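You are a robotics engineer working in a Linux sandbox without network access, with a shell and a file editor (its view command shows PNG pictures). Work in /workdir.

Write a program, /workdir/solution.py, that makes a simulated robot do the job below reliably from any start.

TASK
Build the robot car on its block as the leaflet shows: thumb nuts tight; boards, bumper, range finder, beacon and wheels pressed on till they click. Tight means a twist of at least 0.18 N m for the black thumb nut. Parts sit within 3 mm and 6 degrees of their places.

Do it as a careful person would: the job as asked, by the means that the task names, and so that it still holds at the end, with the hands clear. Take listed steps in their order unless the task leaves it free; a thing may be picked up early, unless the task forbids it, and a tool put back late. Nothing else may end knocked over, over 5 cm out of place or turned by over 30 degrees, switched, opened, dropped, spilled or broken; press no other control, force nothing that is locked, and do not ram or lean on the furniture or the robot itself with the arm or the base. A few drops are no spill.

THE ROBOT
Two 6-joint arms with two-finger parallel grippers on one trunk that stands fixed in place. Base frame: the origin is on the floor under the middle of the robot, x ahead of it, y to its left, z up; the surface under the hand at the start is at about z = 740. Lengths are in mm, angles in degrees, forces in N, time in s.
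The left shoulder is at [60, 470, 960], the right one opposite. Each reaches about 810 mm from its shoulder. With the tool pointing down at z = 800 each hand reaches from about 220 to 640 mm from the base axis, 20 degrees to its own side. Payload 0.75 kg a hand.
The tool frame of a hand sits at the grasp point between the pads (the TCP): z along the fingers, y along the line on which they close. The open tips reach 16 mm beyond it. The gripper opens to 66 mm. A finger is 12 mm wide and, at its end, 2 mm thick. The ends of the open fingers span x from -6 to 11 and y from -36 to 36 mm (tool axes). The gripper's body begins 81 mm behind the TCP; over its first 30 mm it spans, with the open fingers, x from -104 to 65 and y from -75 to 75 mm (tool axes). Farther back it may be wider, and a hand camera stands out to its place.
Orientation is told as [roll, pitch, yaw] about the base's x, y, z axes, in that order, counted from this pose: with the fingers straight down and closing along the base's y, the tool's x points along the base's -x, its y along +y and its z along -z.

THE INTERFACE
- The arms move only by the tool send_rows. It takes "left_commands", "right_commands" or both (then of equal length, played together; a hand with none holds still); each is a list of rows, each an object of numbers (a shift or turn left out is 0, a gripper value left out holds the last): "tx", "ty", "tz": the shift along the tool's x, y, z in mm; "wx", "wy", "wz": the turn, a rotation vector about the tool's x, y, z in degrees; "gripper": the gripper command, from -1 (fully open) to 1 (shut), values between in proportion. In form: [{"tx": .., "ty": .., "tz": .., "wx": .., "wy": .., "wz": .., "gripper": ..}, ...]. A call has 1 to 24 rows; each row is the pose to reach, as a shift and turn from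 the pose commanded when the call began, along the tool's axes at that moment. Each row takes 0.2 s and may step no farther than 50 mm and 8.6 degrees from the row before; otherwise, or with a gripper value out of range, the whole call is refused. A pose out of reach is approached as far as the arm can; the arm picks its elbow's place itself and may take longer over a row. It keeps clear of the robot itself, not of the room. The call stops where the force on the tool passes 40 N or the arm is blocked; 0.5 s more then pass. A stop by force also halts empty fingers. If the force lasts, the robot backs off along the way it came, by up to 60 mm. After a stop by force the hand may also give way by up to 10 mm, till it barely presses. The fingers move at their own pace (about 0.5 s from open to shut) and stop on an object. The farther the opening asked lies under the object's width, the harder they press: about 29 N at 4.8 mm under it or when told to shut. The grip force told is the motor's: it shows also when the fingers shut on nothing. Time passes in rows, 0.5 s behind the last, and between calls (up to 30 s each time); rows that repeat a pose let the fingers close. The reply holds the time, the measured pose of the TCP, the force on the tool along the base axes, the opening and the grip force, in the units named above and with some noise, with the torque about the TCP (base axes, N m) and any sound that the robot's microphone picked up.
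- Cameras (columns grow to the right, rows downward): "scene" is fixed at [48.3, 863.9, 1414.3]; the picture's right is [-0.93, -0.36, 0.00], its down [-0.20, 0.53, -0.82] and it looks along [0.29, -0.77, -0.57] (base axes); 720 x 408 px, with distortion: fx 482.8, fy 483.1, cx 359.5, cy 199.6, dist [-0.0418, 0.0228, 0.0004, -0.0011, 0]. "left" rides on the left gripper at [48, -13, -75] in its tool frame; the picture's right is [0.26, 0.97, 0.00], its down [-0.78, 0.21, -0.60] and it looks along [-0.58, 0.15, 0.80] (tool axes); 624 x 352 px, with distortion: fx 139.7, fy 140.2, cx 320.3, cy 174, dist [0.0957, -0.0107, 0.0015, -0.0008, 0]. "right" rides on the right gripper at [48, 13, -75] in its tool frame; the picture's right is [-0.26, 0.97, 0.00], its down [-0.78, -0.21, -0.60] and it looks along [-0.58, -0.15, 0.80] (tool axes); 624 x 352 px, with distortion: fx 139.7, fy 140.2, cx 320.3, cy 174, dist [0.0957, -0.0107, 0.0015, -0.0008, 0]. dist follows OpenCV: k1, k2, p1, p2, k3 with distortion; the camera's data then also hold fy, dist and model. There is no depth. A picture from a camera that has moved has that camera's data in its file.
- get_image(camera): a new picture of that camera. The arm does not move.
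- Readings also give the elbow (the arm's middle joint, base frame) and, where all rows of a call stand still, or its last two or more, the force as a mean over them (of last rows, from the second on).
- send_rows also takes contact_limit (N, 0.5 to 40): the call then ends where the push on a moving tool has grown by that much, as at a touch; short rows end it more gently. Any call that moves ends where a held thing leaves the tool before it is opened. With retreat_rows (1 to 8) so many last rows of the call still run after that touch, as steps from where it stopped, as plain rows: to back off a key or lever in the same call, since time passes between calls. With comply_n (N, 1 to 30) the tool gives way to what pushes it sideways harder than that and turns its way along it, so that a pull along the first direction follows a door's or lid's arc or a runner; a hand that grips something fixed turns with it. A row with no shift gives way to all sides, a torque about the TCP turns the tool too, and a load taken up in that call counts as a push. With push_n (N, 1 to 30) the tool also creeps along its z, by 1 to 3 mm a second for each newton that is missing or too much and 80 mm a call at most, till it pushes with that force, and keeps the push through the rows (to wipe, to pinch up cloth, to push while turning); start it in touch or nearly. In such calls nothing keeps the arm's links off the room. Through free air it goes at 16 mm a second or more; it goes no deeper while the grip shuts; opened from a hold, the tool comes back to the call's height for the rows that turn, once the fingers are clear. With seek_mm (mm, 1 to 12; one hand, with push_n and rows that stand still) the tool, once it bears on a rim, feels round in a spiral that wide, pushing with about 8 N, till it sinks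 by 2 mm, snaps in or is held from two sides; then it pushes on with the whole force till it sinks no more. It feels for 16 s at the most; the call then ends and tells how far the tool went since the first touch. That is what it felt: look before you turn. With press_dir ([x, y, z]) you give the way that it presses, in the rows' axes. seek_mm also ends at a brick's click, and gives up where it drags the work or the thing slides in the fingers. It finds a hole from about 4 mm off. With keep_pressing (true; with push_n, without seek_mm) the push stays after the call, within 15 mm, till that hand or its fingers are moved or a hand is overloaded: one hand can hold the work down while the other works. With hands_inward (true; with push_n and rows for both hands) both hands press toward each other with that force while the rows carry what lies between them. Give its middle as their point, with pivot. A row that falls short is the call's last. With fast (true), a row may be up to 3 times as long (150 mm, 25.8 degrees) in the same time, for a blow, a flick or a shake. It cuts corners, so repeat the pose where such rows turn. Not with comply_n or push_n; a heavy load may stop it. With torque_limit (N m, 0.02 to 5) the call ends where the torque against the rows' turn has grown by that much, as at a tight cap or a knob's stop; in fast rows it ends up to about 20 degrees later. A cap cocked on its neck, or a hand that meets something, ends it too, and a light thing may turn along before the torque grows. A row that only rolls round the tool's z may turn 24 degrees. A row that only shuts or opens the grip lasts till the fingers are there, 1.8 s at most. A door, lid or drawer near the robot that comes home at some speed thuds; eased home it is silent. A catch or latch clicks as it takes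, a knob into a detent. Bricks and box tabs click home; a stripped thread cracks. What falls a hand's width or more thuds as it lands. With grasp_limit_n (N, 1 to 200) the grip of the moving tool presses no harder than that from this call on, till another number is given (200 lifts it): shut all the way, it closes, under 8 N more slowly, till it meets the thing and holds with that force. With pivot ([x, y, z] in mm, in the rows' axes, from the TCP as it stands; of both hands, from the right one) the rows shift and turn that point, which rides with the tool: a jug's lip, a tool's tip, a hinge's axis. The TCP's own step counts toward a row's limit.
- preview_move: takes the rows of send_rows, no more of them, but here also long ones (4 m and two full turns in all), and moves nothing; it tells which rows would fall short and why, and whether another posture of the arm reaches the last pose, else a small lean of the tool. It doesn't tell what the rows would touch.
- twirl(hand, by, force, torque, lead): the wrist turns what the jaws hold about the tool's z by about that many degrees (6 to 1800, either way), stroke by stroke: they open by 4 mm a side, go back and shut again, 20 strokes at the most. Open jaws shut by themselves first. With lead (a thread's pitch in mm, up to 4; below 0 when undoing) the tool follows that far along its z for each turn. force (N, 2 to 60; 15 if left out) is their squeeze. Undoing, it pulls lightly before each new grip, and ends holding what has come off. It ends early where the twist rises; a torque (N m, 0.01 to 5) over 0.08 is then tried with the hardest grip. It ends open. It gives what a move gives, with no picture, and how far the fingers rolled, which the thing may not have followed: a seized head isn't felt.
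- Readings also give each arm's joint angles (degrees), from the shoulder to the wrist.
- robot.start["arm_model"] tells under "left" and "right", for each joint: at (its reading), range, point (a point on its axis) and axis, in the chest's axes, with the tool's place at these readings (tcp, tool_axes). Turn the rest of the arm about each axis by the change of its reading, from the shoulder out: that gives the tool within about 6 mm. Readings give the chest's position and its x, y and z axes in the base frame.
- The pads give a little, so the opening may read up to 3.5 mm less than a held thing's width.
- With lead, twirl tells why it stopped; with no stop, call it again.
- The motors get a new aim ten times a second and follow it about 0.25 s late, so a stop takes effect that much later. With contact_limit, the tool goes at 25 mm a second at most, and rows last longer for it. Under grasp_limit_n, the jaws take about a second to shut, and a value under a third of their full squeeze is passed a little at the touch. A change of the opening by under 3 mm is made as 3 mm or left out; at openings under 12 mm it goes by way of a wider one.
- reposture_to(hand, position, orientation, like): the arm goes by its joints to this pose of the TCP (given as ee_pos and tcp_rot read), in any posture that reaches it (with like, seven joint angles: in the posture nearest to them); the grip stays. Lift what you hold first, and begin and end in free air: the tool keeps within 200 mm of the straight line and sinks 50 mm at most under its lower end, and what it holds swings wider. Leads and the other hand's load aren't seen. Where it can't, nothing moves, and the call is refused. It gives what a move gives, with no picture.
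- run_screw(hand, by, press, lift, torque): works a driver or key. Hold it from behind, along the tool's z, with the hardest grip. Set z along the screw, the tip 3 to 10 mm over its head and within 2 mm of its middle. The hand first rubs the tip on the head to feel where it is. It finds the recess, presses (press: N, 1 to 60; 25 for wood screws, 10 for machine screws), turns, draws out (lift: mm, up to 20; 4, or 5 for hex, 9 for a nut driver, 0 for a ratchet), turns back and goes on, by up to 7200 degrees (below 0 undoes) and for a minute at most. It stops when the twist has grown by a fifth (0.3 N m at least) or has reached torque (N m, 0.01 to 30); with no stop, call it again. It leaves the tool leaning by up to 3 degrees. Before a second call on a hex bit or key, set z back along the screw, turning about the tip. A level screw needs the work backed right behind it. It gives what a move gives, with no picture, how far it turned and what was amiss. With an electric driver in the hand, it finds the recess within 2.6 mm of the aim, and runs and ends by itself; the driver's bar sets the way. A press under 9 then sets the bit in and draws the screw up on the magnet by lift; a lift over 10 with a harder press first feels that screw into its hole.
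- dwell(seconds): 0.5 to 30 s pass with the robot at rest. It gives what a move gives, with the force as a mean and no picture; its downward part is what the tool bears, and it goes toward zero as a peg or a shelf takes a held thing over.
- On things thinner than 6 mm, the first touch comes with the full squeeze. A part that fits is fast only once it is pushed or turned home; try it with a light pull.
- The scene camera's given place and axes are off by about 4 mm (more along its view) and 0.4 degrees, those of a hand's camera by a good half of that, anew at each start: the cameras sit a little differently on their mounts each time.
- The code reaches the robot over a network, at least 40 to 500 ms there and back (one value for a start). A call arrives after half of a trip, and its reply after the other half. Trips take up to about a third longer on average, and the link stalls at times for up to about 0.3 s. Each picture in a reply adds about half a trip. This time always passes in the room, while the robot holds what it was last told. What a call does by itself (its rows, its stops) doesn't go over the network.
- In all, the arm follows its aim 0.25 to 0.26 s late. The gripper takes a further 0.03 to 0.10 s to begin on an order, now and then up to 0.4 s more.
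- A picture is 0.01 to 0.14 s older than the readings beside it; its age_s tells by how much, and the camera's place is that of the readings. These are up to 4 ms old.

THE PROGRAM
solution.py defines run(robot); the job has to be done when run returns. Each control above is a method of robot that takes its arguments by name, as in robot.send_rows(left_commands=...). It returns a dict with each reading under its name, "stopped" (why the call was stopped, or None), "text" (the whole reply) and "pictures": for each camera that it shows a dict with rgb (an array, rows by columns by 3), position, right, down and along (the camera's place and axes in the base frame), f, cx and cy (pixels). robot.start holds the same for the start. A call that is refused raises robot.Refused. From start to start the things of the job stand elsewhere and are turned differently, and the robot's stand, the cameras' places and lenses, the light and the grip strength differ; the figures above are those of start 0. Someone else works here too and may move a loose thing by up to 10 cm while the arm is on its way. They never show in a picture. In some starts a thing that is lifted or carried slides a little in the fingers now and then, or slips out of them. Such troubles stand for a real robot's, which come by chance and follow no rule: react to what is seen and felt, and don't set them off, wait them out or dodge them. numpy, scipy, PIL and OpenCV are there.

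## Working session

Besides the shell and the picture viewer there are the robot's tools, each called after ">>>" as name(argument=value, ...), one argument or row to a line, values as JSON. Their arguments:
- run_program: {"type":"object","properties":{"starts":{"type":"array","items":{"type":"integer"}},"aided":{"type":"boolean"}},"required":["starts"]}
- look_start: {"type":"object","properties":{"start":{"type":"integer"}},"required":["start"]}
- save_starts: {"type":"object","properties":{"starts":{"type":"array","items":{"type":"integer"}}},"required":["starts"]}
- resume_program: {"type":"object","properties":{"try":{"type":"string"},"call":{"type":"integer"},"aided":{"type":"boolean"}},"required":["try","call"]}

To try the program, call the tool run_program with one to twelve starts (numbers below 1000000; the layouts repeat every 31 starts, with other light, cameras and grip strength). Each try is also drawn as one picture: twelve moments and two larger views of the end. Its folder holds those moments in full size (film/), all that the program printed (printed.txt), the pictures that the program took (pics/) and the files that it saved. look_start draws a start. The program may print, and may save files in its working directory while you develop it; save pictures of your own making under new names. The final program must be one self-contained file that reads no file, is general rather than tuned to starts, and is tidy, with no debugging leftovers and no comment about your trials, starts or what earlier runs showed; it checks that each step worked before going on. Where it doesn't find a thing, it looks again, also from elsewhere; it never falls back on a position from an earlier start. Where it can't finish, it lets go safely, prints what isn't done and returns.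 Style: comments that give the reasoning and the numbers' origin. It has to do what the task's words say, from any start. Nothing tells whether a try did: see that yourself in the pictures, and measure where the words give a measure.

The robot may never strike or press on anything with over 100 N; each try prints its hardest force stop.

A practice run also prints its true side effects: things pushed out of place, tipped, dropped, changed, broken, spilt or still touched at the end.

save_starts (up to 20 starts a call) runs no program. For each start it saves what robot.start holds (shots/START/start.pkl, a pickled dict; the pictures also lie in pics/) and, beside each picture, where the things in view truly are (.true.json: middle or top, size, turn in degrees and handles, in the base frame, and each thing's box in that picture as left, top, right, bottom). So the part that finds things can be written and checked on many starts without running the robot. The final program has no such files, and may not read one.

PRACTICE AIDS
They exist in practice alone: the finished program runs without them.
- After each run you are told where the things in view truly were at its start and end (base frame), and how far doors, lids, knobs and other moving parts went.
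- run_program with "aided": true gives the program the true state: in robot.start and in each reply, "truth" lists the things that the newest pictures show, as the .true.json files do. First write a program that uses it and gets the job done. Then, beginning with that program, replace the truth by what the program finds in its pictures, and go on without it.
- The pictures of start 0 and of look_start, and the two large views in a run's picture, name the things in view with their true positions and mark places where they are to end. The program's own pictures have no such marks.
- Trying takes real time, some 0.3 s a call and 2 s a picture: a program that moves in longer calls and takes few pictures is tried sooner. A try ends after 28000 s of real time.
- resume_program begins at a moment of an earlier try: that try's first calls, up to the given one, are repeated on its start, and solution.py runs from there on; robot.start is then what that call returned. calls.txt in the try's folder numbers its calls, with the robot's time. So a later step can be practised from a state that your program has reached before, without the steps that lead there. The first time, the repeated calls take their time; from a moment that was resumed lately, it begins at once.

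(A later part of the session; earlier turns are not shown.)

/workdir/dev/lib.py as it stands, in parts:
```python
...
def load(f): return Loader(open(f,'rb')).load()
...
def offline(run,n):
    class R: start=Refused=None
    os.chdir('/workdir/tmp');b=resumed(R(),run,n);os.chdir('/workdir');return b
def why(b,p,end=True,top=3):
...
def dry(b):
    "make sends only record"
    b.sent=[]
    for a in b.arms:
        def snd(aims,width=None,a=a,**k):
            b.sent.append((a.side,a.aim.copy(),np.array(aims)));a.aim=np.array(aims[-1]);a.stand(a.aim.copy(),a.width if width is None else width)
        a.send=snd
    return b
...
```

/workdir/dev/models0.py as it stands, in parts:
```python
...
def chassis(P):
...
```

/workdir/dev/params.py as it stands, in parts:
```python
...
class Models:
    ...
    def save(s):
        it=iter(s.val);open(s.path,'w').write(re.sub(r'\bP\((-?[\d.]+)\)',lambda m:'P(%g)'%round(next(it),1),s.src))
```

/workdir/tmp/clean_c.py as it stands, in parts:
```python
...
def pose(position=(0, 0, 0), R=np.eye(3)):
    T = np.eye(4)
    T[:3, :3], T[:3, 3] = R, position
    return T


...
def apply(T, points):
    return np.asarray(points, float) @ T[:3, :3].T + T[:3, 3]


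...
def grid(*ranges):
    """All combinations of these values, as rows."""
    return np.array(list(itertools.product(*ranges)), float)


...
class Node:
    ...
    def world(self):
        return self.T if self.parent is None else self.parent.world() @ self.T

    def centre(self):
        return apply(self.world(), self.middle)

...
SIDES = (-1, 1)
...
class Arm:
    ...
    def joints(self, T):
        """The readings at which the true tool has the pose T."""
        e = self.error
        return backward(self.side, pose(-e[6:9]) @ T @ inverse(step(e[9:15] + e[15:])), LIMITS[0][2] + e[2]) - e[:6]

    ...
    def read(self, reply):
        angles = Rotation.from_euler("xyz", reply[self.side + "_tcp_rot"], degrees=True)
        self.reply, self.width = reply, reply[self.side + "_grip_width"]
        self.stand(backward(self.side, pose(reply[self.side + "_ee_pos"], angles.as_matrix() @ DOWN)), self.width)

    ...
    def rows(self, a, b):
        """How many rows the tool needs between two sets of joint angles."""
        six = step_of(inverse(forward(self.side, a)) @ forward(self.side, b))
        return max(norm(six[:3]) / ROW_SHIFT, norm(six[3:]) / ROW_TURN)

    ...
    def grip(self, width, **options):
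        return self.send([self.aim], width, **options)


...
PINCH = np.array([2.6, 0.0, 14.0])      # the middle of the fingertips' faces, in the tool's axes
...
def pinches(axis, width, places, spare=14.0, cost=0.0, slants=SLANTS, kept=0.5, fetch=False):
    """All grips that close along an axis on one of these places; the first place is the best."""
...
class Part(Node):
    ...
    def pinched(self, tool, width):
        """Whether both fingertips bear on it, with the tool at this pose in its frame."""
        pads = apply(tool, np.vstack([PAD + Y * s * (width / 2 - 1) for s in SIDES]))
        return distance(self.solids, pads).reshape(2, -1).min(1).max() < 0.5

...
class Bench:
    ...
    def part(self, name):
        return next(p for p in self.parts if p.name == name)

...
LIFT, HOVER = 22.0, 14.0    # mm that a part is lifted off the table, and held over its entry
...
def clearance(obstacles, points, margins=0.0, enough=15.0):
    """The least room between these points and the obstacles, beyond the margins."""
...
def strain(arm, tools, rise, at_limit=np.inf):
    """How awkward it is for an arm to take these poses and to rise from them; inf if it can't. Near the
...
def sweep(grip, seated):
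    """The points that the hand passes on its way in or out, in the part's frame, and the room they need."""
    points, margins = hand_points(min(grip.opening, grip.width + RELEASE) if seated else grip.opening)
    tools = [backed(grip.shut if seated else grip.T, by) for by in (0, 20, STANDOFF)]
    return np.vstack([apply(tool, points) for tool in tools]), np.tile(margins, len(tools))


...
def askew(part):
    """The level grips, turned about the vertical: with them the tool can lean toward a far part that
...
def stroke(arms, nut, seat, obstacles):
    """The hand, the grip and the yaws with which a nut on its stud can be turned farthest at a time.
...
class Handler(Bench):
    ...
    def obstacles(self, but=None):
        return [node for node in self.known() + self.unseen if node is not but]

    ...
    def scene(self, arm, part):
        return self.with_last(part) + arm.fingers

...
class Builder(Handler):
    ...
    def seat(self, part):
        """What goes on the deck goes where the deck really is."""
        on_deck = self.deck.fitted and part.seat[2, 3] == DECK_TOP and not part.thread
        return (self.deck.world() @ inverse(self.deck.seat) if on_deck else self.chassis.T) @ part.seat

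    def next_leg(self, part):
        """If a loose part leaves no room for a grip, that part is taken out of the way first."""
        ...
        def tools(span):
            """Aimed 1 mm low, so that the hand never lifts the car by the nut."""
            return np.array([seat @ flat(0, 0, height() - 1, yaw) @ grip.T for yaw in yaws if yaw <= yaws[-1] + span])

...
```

>>> run_program(
  starts=[24,29,30],
)

```text
start 24: the program ran to its end; ended at 100 s after 47 calls; force stops 0; side effects: none; picture: runs/078_start24/film.png
truly, at the start (base frame, mm): drive motor middle [626.0, 95.0, 751.0], turned -171.0 degrees; drive motor middle [619.0, -99.0, 751.0], turned 13.0 degrees; motor clamp middle [387.0, 177.0, 749.0], turned 114.0 degrees; cell pack middle [270.0, 67.0, 755.0], turned -73.0 degrees; short spacer middle [544.0, 272.0, 746.0], turned -90.0 degrees; long spacer middle [554.0, -88.0, 760.0], turned -109.0 degrees; car deck middle [564.0, -387.0, 771.0], turned -78.0 degrees; purple battery middle [258.0, 276.0, 763.0], turned 75.0 degrees; kit wheel middle [641.0, 214.0, 773.0], turned 90.0 degrees; kit wheel middle [635.0, -192.0, 773.0], turned 73.0 degrees; driver board middle [596.0, 303.0, 755.0], turned -107.0 degrees; bumper middle [540.0, 175.0, 750.0], turned -43.0 degrees; black thumb nut middle [543.0, -143.0, 747.0], turned 44.0 degrees; black thumb nut middle [331.0, -157.0, 747.0], turned 76.0 degrees; kit breadboard middle [363.0, 63.0, 745.0], turned -112.0 degrees; controller board middle [507.0, -249.0, 750.0], turned 136.0 degrees
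truly, at the end (base frame, mm): drive motor middle [626.0, 95.0, 751.0], turned -171.0 degrees; drive motor middle [619.0, -99.0, 751.0], turned 13.0 degrees; motor clamp middle [387.0, 177.0, 749.0], turned 114.0 degrees; cell pack middle [270.0, 67.0, 755.0], turned -73.0 degrees; long spacer middle [554.0, -88.0, 760.0], turned -109.0 degrees; car deck middle [564.0, -387.0, 771.0], turned -78.0 degrees; purple battery middle [258.0, 276.0, 763.0], turned 75.0 degrees; kit wheel middle [641.0, 214.0, 773.0], turned 90.0 degrees; kit wheel middle [635.0, -192.0, 773.0], turned 73.0 degrees; driver board middle [596.0, 303.0, 755.0], turned -107.0 degrees; black thumb nut middle [543.0, -143.0, 747.0], turned 44.0 degrees; black thumb nut middle [331.0, -157.0, 747.0], turned 76.0 degrees; kit breadboard middle [363.0, 63.0, 745.0], turned -112.0 degrees; controller board middle [507.0, -249.0, 750.0], turned 136.0 degrees; range finder middle [476.0, -151.0, 749.0], turned -97.0 degrees; beacon middle [389.0, -146.0, 749.0], turned -71.0 degrees

start 29: the program ran to its end; ended at 112 s after 47 calls; force stops 0; side effects: none; picture: runs/078_start29/film.png
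truly, at the start (base frame, mm): drive motor middle [664.0, 162.0, 751.0], turned 179.0 degrees; drive motor middle [624.0, -121.0, 751.0], turned -15.0 degrees; motor clamp middle [402.0, 122.0, 749.0], turned 97.0 degrees; cell pack middle [540.0, 308.0, 755.0], turned 2.0 degrees; short spacer middle [352.0, -85.0, 746.0], turned 74.0 degrees; long spacer middle [460.0, -115.0, 760.0], turned -143.0 degrees; car deck middle [587.0, -411.0, 771.0], turned -96.0 degrees; purple battery middle [679.0, 380.0, 763.0], turned -25.0 degrees; kit wheel middle [659.0, 226.0, 773.0], turned 76.0 degrees; kit wheel middle [530.0, -108.0, 773.0], turned 121.0 degrees; driver board middle [749.0, 283.0, 755.0], turned 153.0 degrees; bumper middle [461.0, 417.0, 750.0], turned 18.0 degrees; black thumb nut middle [455.0, 175.0, 747.0], turned 162.0 degrees; black thumb nut middle [391.0, -324.0, 747.0], turned -105.0 degrees; kit breadboard middle [394.0, -170.0, 745.0], turned -51.0 degrees; controller board middle [517.0, -226.0, 750.0], turned -89.0 degrees
truly, at the end (base frame, mm): drive motor middle [664.0, 162.0, 751.0], turned 179.0 degrees; drive motor middle [624.0, -121.0, 751.0], turned -15.0 degrees; motor clamp middle [402.0, 122.0, 749.0], turned 97.0 degrees; cell pack middle [540.0, 308.0, 755.0], turned 2.0 degrees; short spacer middle [352.0, -85.0, 746.0], turned 74.0 degrees; long spacer middle [460.0, -115.0, 760.0], turned -143.0 degrees; car deck middle [587.0, -411.0, 771.0], turned -96.0 degrees; purple battery middle [679.0, 380.0, 763.0], turned -25.0 degrees; kit wheel middle [659.0, 226.0, 773.0], turned 76.0 degrees; kit wheel middle [530.0, -108.0, 773.0], turned 121.0 degrees; driver board middle [749.0, 283.0, 755.0], turned 153.0 degrees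; bumper middle [461.0, 417.0, 750.0], turned 18.0 degrees; black thumb nut middle [455.0, 175.0, 747.0], turned 162.0 degrees; black thumb nut middle [391.0, -324.0, 747.0], turned -105.0 degrees; kit breadboard middle [394.0, -170.0, 745.0], turned -51.0 degrees; controller board middle [517.0, -226.0, 750.0], turned -89.0 degrees

start 30: the program ran to its end; ended at 98 s after 47 calls; force stops 0; side effects: none; picture: runs/078_start30/film.png
truly, at the start (base frame, mm): drive motor middle [620.0, 71.0, 751.0], turned 164.0 degrees; drive motor middle [646.0, -158.0, 751.0], turned 27.0 degrees; motor clamp middle [464.0, 80.0, 749.0], turned -2.0 degrees; cell pack middle [279.0, 199.0, 755.0], turned 42.0 degrees; short spacer middle [439.0, 287.0, 746.0], turned -21.0 degrees; long spacer middle [360.0, 165.0, 760.0], turned -26.0 degrees; car deck middle [433.0, -454.0, 771.0], turned -72.0 degrees; purple battery middle [525.0, 411.0, 763.0], turned 88.0 degrees; kit wheel middle [616.0, 147.0, 773.0], turned 76.0 degrees; kit wheel middle [505.0, -273.0, 773.0], turned 107.0 degrees; driver board middle [555.0, 220.0, 755.0], turned -41.0 degrees; bumper middle [586.0, 17.0, 750.0], turned -4.0 degrees; black thumb nut middle [363.0, 68.0, 747.0], turned 56.0 degrees; black thumb nut middle [335.0, 8.0, 747.0], turned -97.0 degrees; kit breadboard middle [265.0, -185.0, 745.0], turned 14.0 degrees; controller board middle [455.0, -178.0, 750.0], turned -68.0 degrees
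truly, at the end (base frame, mm): drive motor middle [620.0, 71.0, 751.0], turned 164.0 degrees; drive motor middle [646.0, -158.0, 751.0], turned 27.0 degrees; motor clamp middle [464.0, 80.0, 749.0], turned -2.0 degrees; cell pack middle [279.0, 199.0, 755.0], turned 42.0 degrees; short spacer middle [439.0, 287.0, 746.0], turned -21.0 degrees; long spacer middle [360.0, 165.0, 760.0], turned -26.0 degrees; car deck middle [433.0, -454.0, 771.0], turned -72.0 degrees; purple battery middle [525.0, 411.0, 763.0], turned 88.0 degrees; kit wheel middle [616.0, 147.0, 773.0], turned 76.0 degrees; kit wheel middle [505.0, -273.0, 773.0], turned 107.0 degrees; driver board middle [555.0, 220.0, 755.0], turned -41.0 degrees; bumper middle [586.0, 17.0, 750.0], turned -4.0 degrees; black thumb nut middle [363.0, 68.0, 747.0], turned 56.0 degrees; black thumb nut middle [335.0, 8.0, 747.0], turned -97.0 degrees; kit breadboard middle [265.0, -185.0, 745.0], turned 14.0 degrees; controller board middle [455.0, -178.0, 750.0], turned -68.0 degrees
```

```bash
cd /workdir && cp tmp/clean_c.py solution.py; ls runs/078*/cp*; cat > tmp/q.py <<'E'
exec(open('/workdir/dev/lib.py').read())
def cp(run): 
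    f=sorted(glob.glob(f'/workdir/runs/{run}*/cp*.pkl'),key=lambda f:int(f.split('cp')[-1][:-4]))[0];return offline(run,int(f.split('cp')[-1][:-4]))
def lean(T): return round(np.degrees(np.arccos(-T[2,2].clip(-1,1))))
def dryplan(b):
    for p in b.parts:
        t=time.time();o=[]
        try:
            for _ in range(5):
                leg=b.next_leg(p);o.append(f"{leg.part.name[:6]} {leg.arm.side[0]} c{leg.cost:.0f} L{lean(leg.start@leg.grip.T)}/{lean(leg.end@leg.grip.T)} s{leg.grip.slant}"+(' tilt' if leg.last and leg.end[2,2]<.9999 and p.axis[2] else ''))
                if leg.last: break
                leg.part.T=leg.end
        except Failed as e: o.append('FAIL');why(b,p);why(b,p,False)
        p.parent=b.chassis;p.T=p.seat.copy();p.fitted=True
        if p.thread:
            w=stroke(b.arms,p,b.seat(p),b.obstacles(p));o.append('stroke '+(f'{w[0].side} {lean(w[1].T)} {w[2][0]} {w[2][-1]}' if w else 'NONE'))
        print(p.name,o,round(time.time()-t),flush=True)
if __name__=='__main__':
    b=cp(sys.argv[1]);print(b.chassis.T[:3,3],[a.error[:9].round(1) for a in b.arms]);dryplan(b)
E
cp tmp/q.py tmp/dry.py; (python tmp/dry.py 078_start24 > tmp/o24.txt 2>&1 &); python tmp/dry.py 078_start29; cat tmp/o24.txt
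```

```text
runs/078_start24/cp47.pkl
runs/078_start29/cp47.pkl
runs/078_start30/cp47.pkl
[556.42   3.26 783.8 ] [array([-0.3, -0.4,  0.3,  0.9,  0.5, -0.6, -2.5,  3.1, -0.4]), array([ 1.4,  0.1, -0. , -4.2,  1.6,  3.7,  0.2,  5. ,  2.6])]
left motor ['left m l c9 L54/54 s0'] 0
right motor ['right  r c19 L25/25 s6', 'right  r c9 L54/54 s0'] 2
cell pack ['cell p l c9 L48/48 s0'] 0
  motor clamp end right 56 [0.3 own lean48 up0 [  0. -28.  16.] c4.5] [0.3 own lean48 up0 [ 0. 28. 16.] c4.5] [0.2 own lean60 up0 [  0. -28.  16.] c3.3]
  motor clamp end left 56 [0.3 own lean48 up0 [ 0. 28. 16.] c4.5] [0.3 own lean48 up0 [  0. -28.  16.] c4.5] [0.2 own lean60 up0 [ 0. 28. 16.] c3.3]
  motor clamp start right 888 [3.1 chassis lean24 up0 [  0. -42.   7.] c2.4] [3.1 chassis lean24 up0 [ 0. 42.  8.] c2.4] [2.1 table lean19 up1 [  0. -42.   8.] c2.1]
  motor clamp start left 4548 [4.0 battery lean6 up0 [0. 0. 7.] c0.3] [4.0 battery lean6 up0 [ 0. 12.  7.] c0.3] [4.0 battery lean6 up0 [  0. -12.   7.] c0.3]
motor clamp ['FAIL'] 110
bumper ['bumper l c6 L42/42 s0'] 0
driver board ['driver l c16 L42/42 s0', 'driver r c8 L36/36 s0'] 1
long spacer ['long s r c5 L30/30 s0'] 0
short spacer ['short  l c10 L48/49 s0 tilt'] 5
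deck ['deck r c17 L12/12 s0'] 0
front nut ['front  l c5 L24/24 s0', 'stroke right 36 -248 -376'] 1
rear nut ['rear n r c8 L48/48 s0', 'stroke right 48 -324 -332'] 0
  controller board end right 170 [-0.1 deck lean54 up0 [  0. -20.   6.] c5.7] [-0.5 deck lean48 up1 [  0. -32.   5.] c4.8] [-0.5 deck lean54 up1 [  0. -32.   5.] c3.9]
  controller board end left 182 [-0.1 deck lean54 up0 [ 0. 20.  6.] c4.7] [-0.5 deck lean54 up0 [ 0. 32.  5.] c3.6] [-0.5 deck lean48 up0 [ 0. 32.  5.] c4.4]
  controller board start right 1325 [2.7 own lean12 up0 [  0. -20.   6.] c0.7] [2.7 own lean0 up0 [ 0. 32.  5.] c0.4] [2.7 own lean12 up0 [0. 0. 6.] c0.7]
  controller board start left 0 
controller board ['FAIL'] 11
breadboard ['breadb r c8 L36/36 s0'] 0
  battery end right 2 [-11.0 breadboard lean61 up1 [ 0.  0. 39.] c6.3] [-11.0 breadboard lean61 up1 [ 0.  0. 39.] c6.3]
  battery end left 4 [-10.9 breadboard lean61 up1 [ 0.  0. 32.] c6.0] [-10.9 breadboard lean61 up1 [ 0.  0. 32.] c6.0] [-11.5 breadboard lean61 up1 [ 0.  0. 39.] c5.7]
  battery start right 0 
  battery start left 492 [4.0 beacon lean55 up0 [ 0.  0. 32.] c2.6] [4.0 beacon lean55 up0 [ 0.  0. 39.] c2.6] [4.0 beacon lean48 up0 [ 0.  0. 32.] c3.2]
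battery ['FAIL'] 9
beacon ['beacon r c24 L48/48 s0', 'beacon l c6 L42/48 s0'] 1
range finder ['range  r c14 L6/6 s0', 'range  r c11 L54/36 s0', 'range  l c5 L24/24 s0'] 1
left wheel ['left w l c7 L30/42 s0'] 1
right wheel ['right  r c9 L12/36 s0'] 2
[565.14  -5.15 783.8 ] [array([ 0.9,  0.1, -0. , -2.5, -1.7,  1.3, -2.1, -4.2,  1. ]), array([ 0.9,  0. , -0.3, -2.2, -1.2, -0.2, -5. , -4.7,  0.8])]
left motor ['left m l c18 L38/38 s12'] 2
right motor ['right  r c15 L36/36 s0', 'right  r c10 L48/48 s0'] 3
cell pack ['cell p r c11 L54/54 s0'] 1
  motor clamp end right 52 [0.2 own lean60 up0 [  0. -28.  16.] c3.6] [0.2 own lean60 up0 [ 0. 28. 16.] c3.6] [0.2 own lean54 up0 [  0. -28.  16.] c3.9]
  motor clamp end left 44 [0.2 own lean60 up0 [ 0. 28. 16.] c4.1] [0.2 own lean60 up0 [  0. -28.  16.] c4.1] [0.2 own lean54 up0 [ 0. 28. 16.] c5.0]
  motor clamp start right 62 [-0.1 own lean48 up0 [  0. -28.  16.] c3.7] [-0.1 own lean48 up0 [ 0. 28. 16.] c3.7] [-0.1 own lean54 up0 [  0. -28.  16.] c3.5]
  motor clamp start left 4640 [4.0 battery lean6 up0 [0. 0. 7.] c0.3] [4.0 battery lean6 up0 [ 0. 12.  7.] c0.3] [4.0 battery lean6 up0 [  0. -12.   7.] c0.3]
motor clamp ['FAIL'] 79
bumper ['bumper l c6 L24/24 s0'] 0
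driver board ['driver l c12 L6/6 s0', 'driver l c8 L36/36 s0'] 2
long spacer ['long s r c5 L30/30 s0'] 0
  short spacer end right 2 [-1.7 motor clamp lean48 up0 [0. 0. 8.] c3.8] [-1.7 motor clamp lean48 up0 [0. 0. 8.] c3.8]
  short spacer end left 2 [-1.7 motor clamp lean48 up0 [0. 0. 8.] c4.8] [-1.7 motor clamp lean48 up0 [0. 0. 8.] c4.8]
  short spacer start right 0 
  short spacer start left 274 [4.0 battery lean18 up0 [0. 0. 8.] c2.9] [4.0 battery lean12 up0 [0. 0. 8.] c1.4] [4.0 battery lean6 up0 [0. 0. 8.] c1.1]
short spacer ['FAIL'] 13
deck ['deck r c18 L12/12 s0'] 0
front nut ['front  r c5 L24/24 s0', 'stroke right 36 -252 -372'] 0
rear nut ['rear n r c9 L54/54 s0', 'stroke right 54 -332 -336'] 0
  controller board end right 128 [-0.6 deck lean60 up0 [  0. -32.   5.] c5.1] [-1.4 deck lean60 up0 [0. 0. 6.] c4.0] [-1.4 deck lean60 up0 [  0. -10.   6.] c3.5]
  controller board end left 118 [-1.4 deck lean60 up0 [0. 0. 6.] c4.6] [-1.4 deck lean60 up0 [ 0. 10.  6.] c3.8] [-1.4 deck lean60 up0 [ 0. 20.  6.] c3.4]
  controller board start right 1478 [2.7 own lean6 up1 [  0. -20.   6.] c0.4] [2.7 own lean6 up0 [0. 0. 6.] c0.5] [2.7 own lean6 up0 [ 0. 10.  6.] c0.5]
  controller board start left 0 
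controller board ['FAIL'] 11
breadboard ['breadb l c8 L36/36 s0'] 0
  battery end right 0 
  battery end left 0 
  battery start right 0 
  battery start left 1552 [4.0 beacon lean55 up0 [ 0.  0. 32.] c3.7] [4.0 beacon lean55 up0 [ 0.  0. 25.] c3.8] [4.0 beacon lean55 up0 [ 0.  0. 39.] c3.6]
battery ['FAIL'] 13
beacon ['beacon r c6 L42/48 s0'] 0
range finder ['range  r c11 L48/42 s0', 'range  l c5 L24/24 s0'] 0
left wheel ['left w l c8 L30/42 s0'] 1
right wheel ['right  r c10 L31/42 s6'] 8
```

```bash
cd /workdir; python - <<'E'
import json,glob
f=sorted(glob.glob('shots/0/pics/*scene.true.json')+glob.glob('shots/0/*scene.true.json'))[0]
t=json.load(open(f));t=t['things'] if isinstance(t,dict) else t
for x in t: print({k:v for k,v in x.items() if k!='box'}) if 'chassis' in x['name'] or 'block' in x['name'] or 'stand' in x['name'] or 'leaf' in x['name'] else print(x['name'],end='; ')
E
ls shots | tr '\n' ' '
```

```text
drive motor; drive motor; motor clamp; cell pack; short spacer; long spacer; car deck; purple battery; kit wheel; kit wheel; driver board; bumper; black thumb nut; black thumb nut; kit breadboard; controller board; 0 1 10 11 12 13 14 15 2 3 4 5 6 7 8 9 
```

View /workdir/runs/078_start24/film.png

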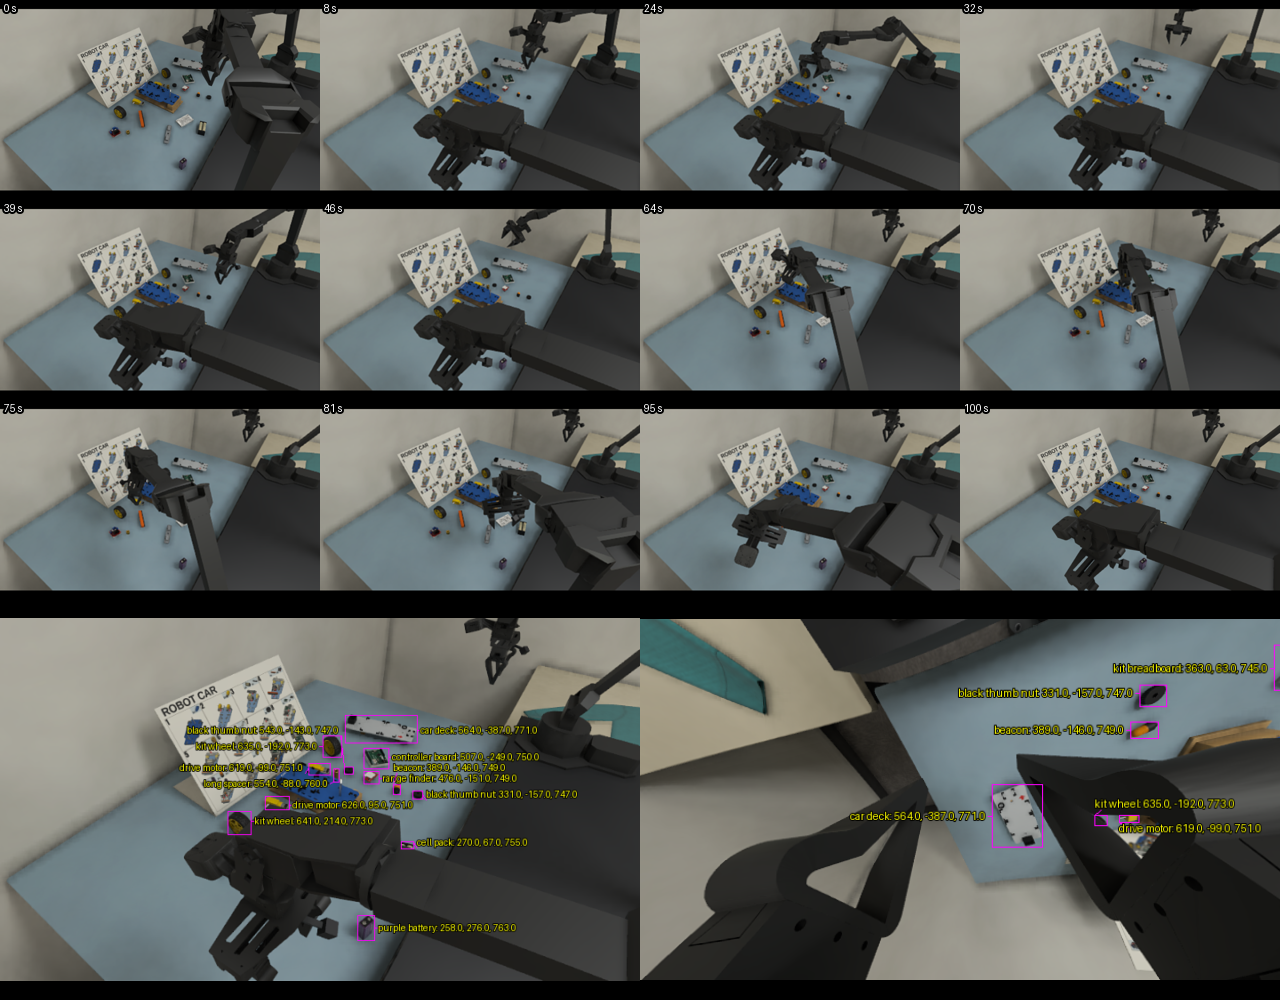

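```bash
cd /workdir && cat > tmp/q.py <<'E'
__name__='x';exec(open('/workdir/tmp/dry.py').read())
b=cp('078_start30');print(b.chassis.T[:3,3])
for p in b.parts[:4]: p.parent=b.chassis;p.T=p.seat.copy();p.fitted=True
p=b.part('bumper');print(p.centre(),p.T[:3,:3].round(2));why(b,p,False,5)
p.grips=askew(p);why(b,p,False,6)
E
python tmp/q.py; python - <<'E'
from PIL import Image
im=Image.open('/workdir/runs/077_start30/film.png');w,h=im.size;im.crop((0,h-385,w,h-20)).save('/workdir/tmp/a.png')
E
```

```text
[496.66 -46.54 783.8 ]
[570.39  20.01 750.01] [[ 0.08 -1.    0.  ]
 [ 1.    0.08 -0.  ]
 [ 0.    0.    1.  ]]
  bumper start right 11 [-6.3 block lean48 up0 [-2. 42. 13.] c3.7] [-8.3 studs lean42 up0 [-2. 42. 13.] c4.1] [-9.8 cell pack lean43 up0 [-2. 12. 13.] c3.9] [-9.8 cell pack lean55 up0 [-2. 12. 13.] c3.8] [-10.4 cell pack lean49 up0 [-2. 12. 13.] c3.5]
  bumper start left 142 [-2.5 chassis lean31 up1 [-2. 42. 13.] c1.5] [-2.5 chassis lean36 up0 [-2. 42. 13.] c1.4] [-2.9 chassis lean25 up1 [-2. 42. 13.] c1.9] [-3.2 chassis lean42 up0 [-2. 42. 13.] c1.5] [-3.7 left motor lean31 up0 [-2. 42. 13.] c1.5]
  bumper start right 52 [-7.6 cell pack lean48 up0 [-2. 42. 13.] c2.3] [-7.8 cell pack lean54 up0 [-2. 28. 13.] c2.9] [-8.6 cell pack lean36 up0 [-2. 42. 13.] c3.4] [-8.8 cell pack lean42 up0 [-2. 42. 13.] c2.4] [-9.2 cell pack lean30 up0 [-2. 42. 13.] c2.5] [-9.6 cell pack lean36 up0 [-2.  0. 13.] c3.5]
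  bumper start left 106 [-1.2 chassis lean30 up0 [-2. 42. 13.] c1.1] [-1.4 chassis lean36 up0 [-2. 42. 13.] c1.8] [-1.4 chassis lean24 up0 [-2. 42. 13.] c1.6] [-1.4 chassis lean36 up0 [-2. 28. 13.] c1.5] [-1.6 chassis lean36 up1 [-2. 28. 13.] c2.2] [-1.6 chassis lean36 up1 [-2. 42. 13.] c3.0]
```

View /workdir/tmp/a.png

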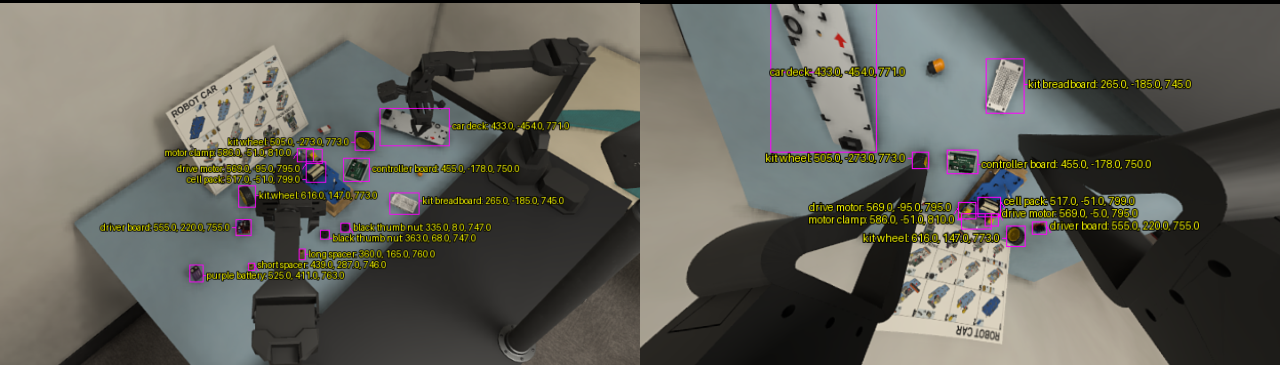

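```bash
cd /workdir && cat > tmp/q.py <<'E'
__name__='x';exec(open('/workdir/tmp/dry.py').read())
def ends(b,p,grips,top=5,tilts=[np.eye(3)]):
    grips=[g for g in grips if p.pinched(g.T,g.width)];obs=b.obstacles(p);rows=[]
    for a in b.arms:
      for R in tilts:
        T=b.seat(p);T=pose(T[:3,3],R@T[:3,:3]);tools=T@np.array([g.shut for g in grips]);c=strain(a,tools,p.entry+HOVER)
        for k in np.nonzero(np.isfinite(c))[0]:
            g=grips[k];sw,m=sweep(g,True);r=min((clearance([o],apply(T,sw),m,4.),o.name[:6]) for o in obs);own=clearance([p],apply(p.world(),sw),0.,4.)
            rows.append((min(r[0],own),f"[{a.side[0]} {r[0]:.1f} {r[1]} own{own:.1f} L{lean(tools[k])} s{g.slant} up{int(tools[k][2,0]>0)} {apply(g.T,PINCH).round(1)} el{a.joints(tools[k])[2]:.0f} wp{a.joints(tools[k])[4]:.0f}]"))
    rows.sort(key=lambda r:-r[0]);print(p.name,len(rows),*[r[1] for r in rows[:top]],sep='\n   ')
b=cp(sys.argv[1]);U=lambda x,y:np.array([x,y,0])/np.hypot(x,y)
for p in b.parts:
    if p.name=='motor clamp':
        ends(b,p,[g for s in SIDES for g in pinches(Y,23.8,grid([0],[s*28],(16.5,17.5,18.5)))],3)
        ends(b,p,[g for s in SIDES for t in SIDES for g in pinches(U(t*11.8,23.8),26.6,grid([0],[s*28],(15,16.5,17.5)))],3)
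    if p.name=='short spacer': ends(b,p,[g for a in range(0,180,12) for g in pinches(U(np.cos(np.radians(a)),np.sin(np.radians(a))),15.6,grid([0],[0],(9,10.5)),slants=[0])],3)
    if p.name=='controller board': ends(b,p,pinches(X,60.6,grid([0],(0,10,-10,20,-20,26,-26),(6,7.5,8.5)),slants=(0,6,-6,9,-9,12,-12)),8)
    if p.name=='battery': ends(b,p,[g for t in SIDES for g in pinches(U(t*6.5,11),29.5,grid([0],[0],(25,32,39)))],5)
    p.parent=b.chassis;p.T=p.seat.copy();p.fitted=True
E
(python tmp/q.py 078_start29 > tmp/o29.txt 2>&1 &); python tmp/q.py 078_start24; sleep 2; cat tmp/o29.txt
```

```text
motor clamp
   34
   [r 3.5 shanks own2.2 L60 s12 up0 [  0.  -28.   18.5] el45 wp39]
   [l 3.5 shanks own2.2 L60 s12 up0 [ 0.  28.  18.5] el43 wp39]
   [r 4.0 batter own2.2 L54 s12 up0 [  0.  -28.   18.5] el39 wp41]
motor clamp
   69
   [l 4.0 batter own2.2 L42 s0 up0 [ 0.  28.  17.5] el32 wp42]
   [r 4.0 batter own2.2 L42 s0 up0 [  0.  -28.   17.5] el35 wp41]
   [r 4.0 batter own2.2 L42 s0 up1 [  0.  -28.   17.5] el39 wp39]
short spacer
   41
   [r 1.1 motor  own2.4 L48 s0 up0 [ 0.   0.  10.5] el35 wp34]
   [r 1.1 motor  own2.5 L48 s0 up0 [ 0.   0.  10.5] el37 wp31]
   [l 1.1 motor  own2.5 L48 s0 up0 [ 0.   0.  10.5] el34 wp32]
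controller board
   263
   [r 2.0 deck own2.5 L48 s6 up0 [  0.  -20.    8.5] el29 wp63]
   [r 2.0 deck own2.5 L60 s6 up0 [  0.  -10.    8.5] el37 wp57]
   [r 1.6 deck own2.4 L60 s9 up0 [  0.  -10.    8.5] el41 wp55]
   [l 1.6 deck own2.4 L60 s9 up0 [ 0.  10.   8.5] el39 wp55]
   [r 1.5 deck own2.4 L54 s9 up1 [  0.  -10.    8.5] el37 wp57]
   [l 1.5 deck own2.4 L54 s9 up1 [ 0.  10.   8.5] el33 wp58]
   [r 1.5 deck own2.4 L54 s9 up0 [  0.  -10.    8.5] el36 wp56]
   [l 1.5 deck own2.4 L54 s9 up0 [ 0.  10.   8.5] el34 wp57]
battery
   38
   [l 3.2 contro own2.6 L60 s0 up0 [ 0.  0. 39.] el38 wp21]
   [r 4.0 beacon own2.5 L54 s6 up0 [ 0.  0. 32.] el30 wp31]
   [r 4.0 beacon own2.5 L54 s6 up0 [ 0.  0. 39.] el30 wp32]
   [r 4.0 beacon own2.4 L54 s12 up0 [ 0.  0. 32.] el31 wp30]
   [r 4.0 beacon own2.4 L54 s12 up0 [ 0.  0. 39.] el31 wp31]
motor clamp
   60
   [r 4.0 batter own2.2 L48 s12 up0 [  0.  -28.   18.5] el35 wp43]
   [l 4.0 batter own2.2 L48 s12 up0 [ 0.  28.  18.5] el35 wp42]
   [r 3.5 shanks own2.2 L60 s12 up0 [  0.  -28.   18.5] el48 wp36]
motor clamp
   63
   [r 4.0 batter own2.2 L42 s0 up0 [  0.  -28.   17.5] el40 wp37]
   [l 4.0 batter own2.2 L42 s0 up0 [ 0.  28.  17.5] el40 wp36]
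   [r 4.0 batter own2.2 L42 s0 up1 [  0.  -28.   17.5] el43 wp35]
short spacer
   62
   [l 1.6 motor  own2.5 L54 s0 up0 [ 0.   0.  10.5] el35 wp36]
   [r 1.1 motor  own2.4 L48 s0 up0 [ 0.   0.  10.5] el39 wp29]
   [r 1.1 motor  own2.5 L48 s0 up0 [ 0.   0.  10.5] el41 wp27]
controller board
   518
   [l 2.2 rear n own2.5 L60 s0 up0 [ 0.  10.   8.5] el35 wp57]
   [r 2.1 deck own2.5 L48 s6 up1 [  0.  -10.    8.5] el32 wp59]
   [l 2.1 deck own2.5 L48 s6 up1 [ 0.  10.   8.5] el33 wp57]
   [r 2.1 deck own2.5 L54 s6 up1 [  0.  -10.    8.5] el38 wp55]
   [l 2.1 deck own2.5 L54 s6 up1 [ 0.  10.   8.5] el39 wp53]
   [r 2.0 deck own2.5 L48 s6 up0 [  0.  -10.    8.5] el30 wp59]
   [r 2.0 deck own2.5 L48 s6 up0 [  0.  -20.    8.5] el35 wp58]
   [l 2.0 deck own2.5 L48 s6 up0 [ 0.  10.   8.5] el32 wp57]
battery
   58
   [r 4.0 beacon own2.5 L54 s0 up0 [ 0.  0. 32.] el34 wp28]
   [r 4.0 beacon own2.5 L54 s0 up0 [ 0.  0. 39.] el34 wp29]
   [l 4.0 beacon own2.5 L54 s0 up0 [ 0.  0. 39.] el34 wp27]
   [l 4.0 beacon own2.5 L54 s0 up0 [ 0.  0. 32.] el34 wp27]
   [r 4.0 beacon own2.5 L54 s6 up0 [ 0.  0. 39.] el32 wp31]
```

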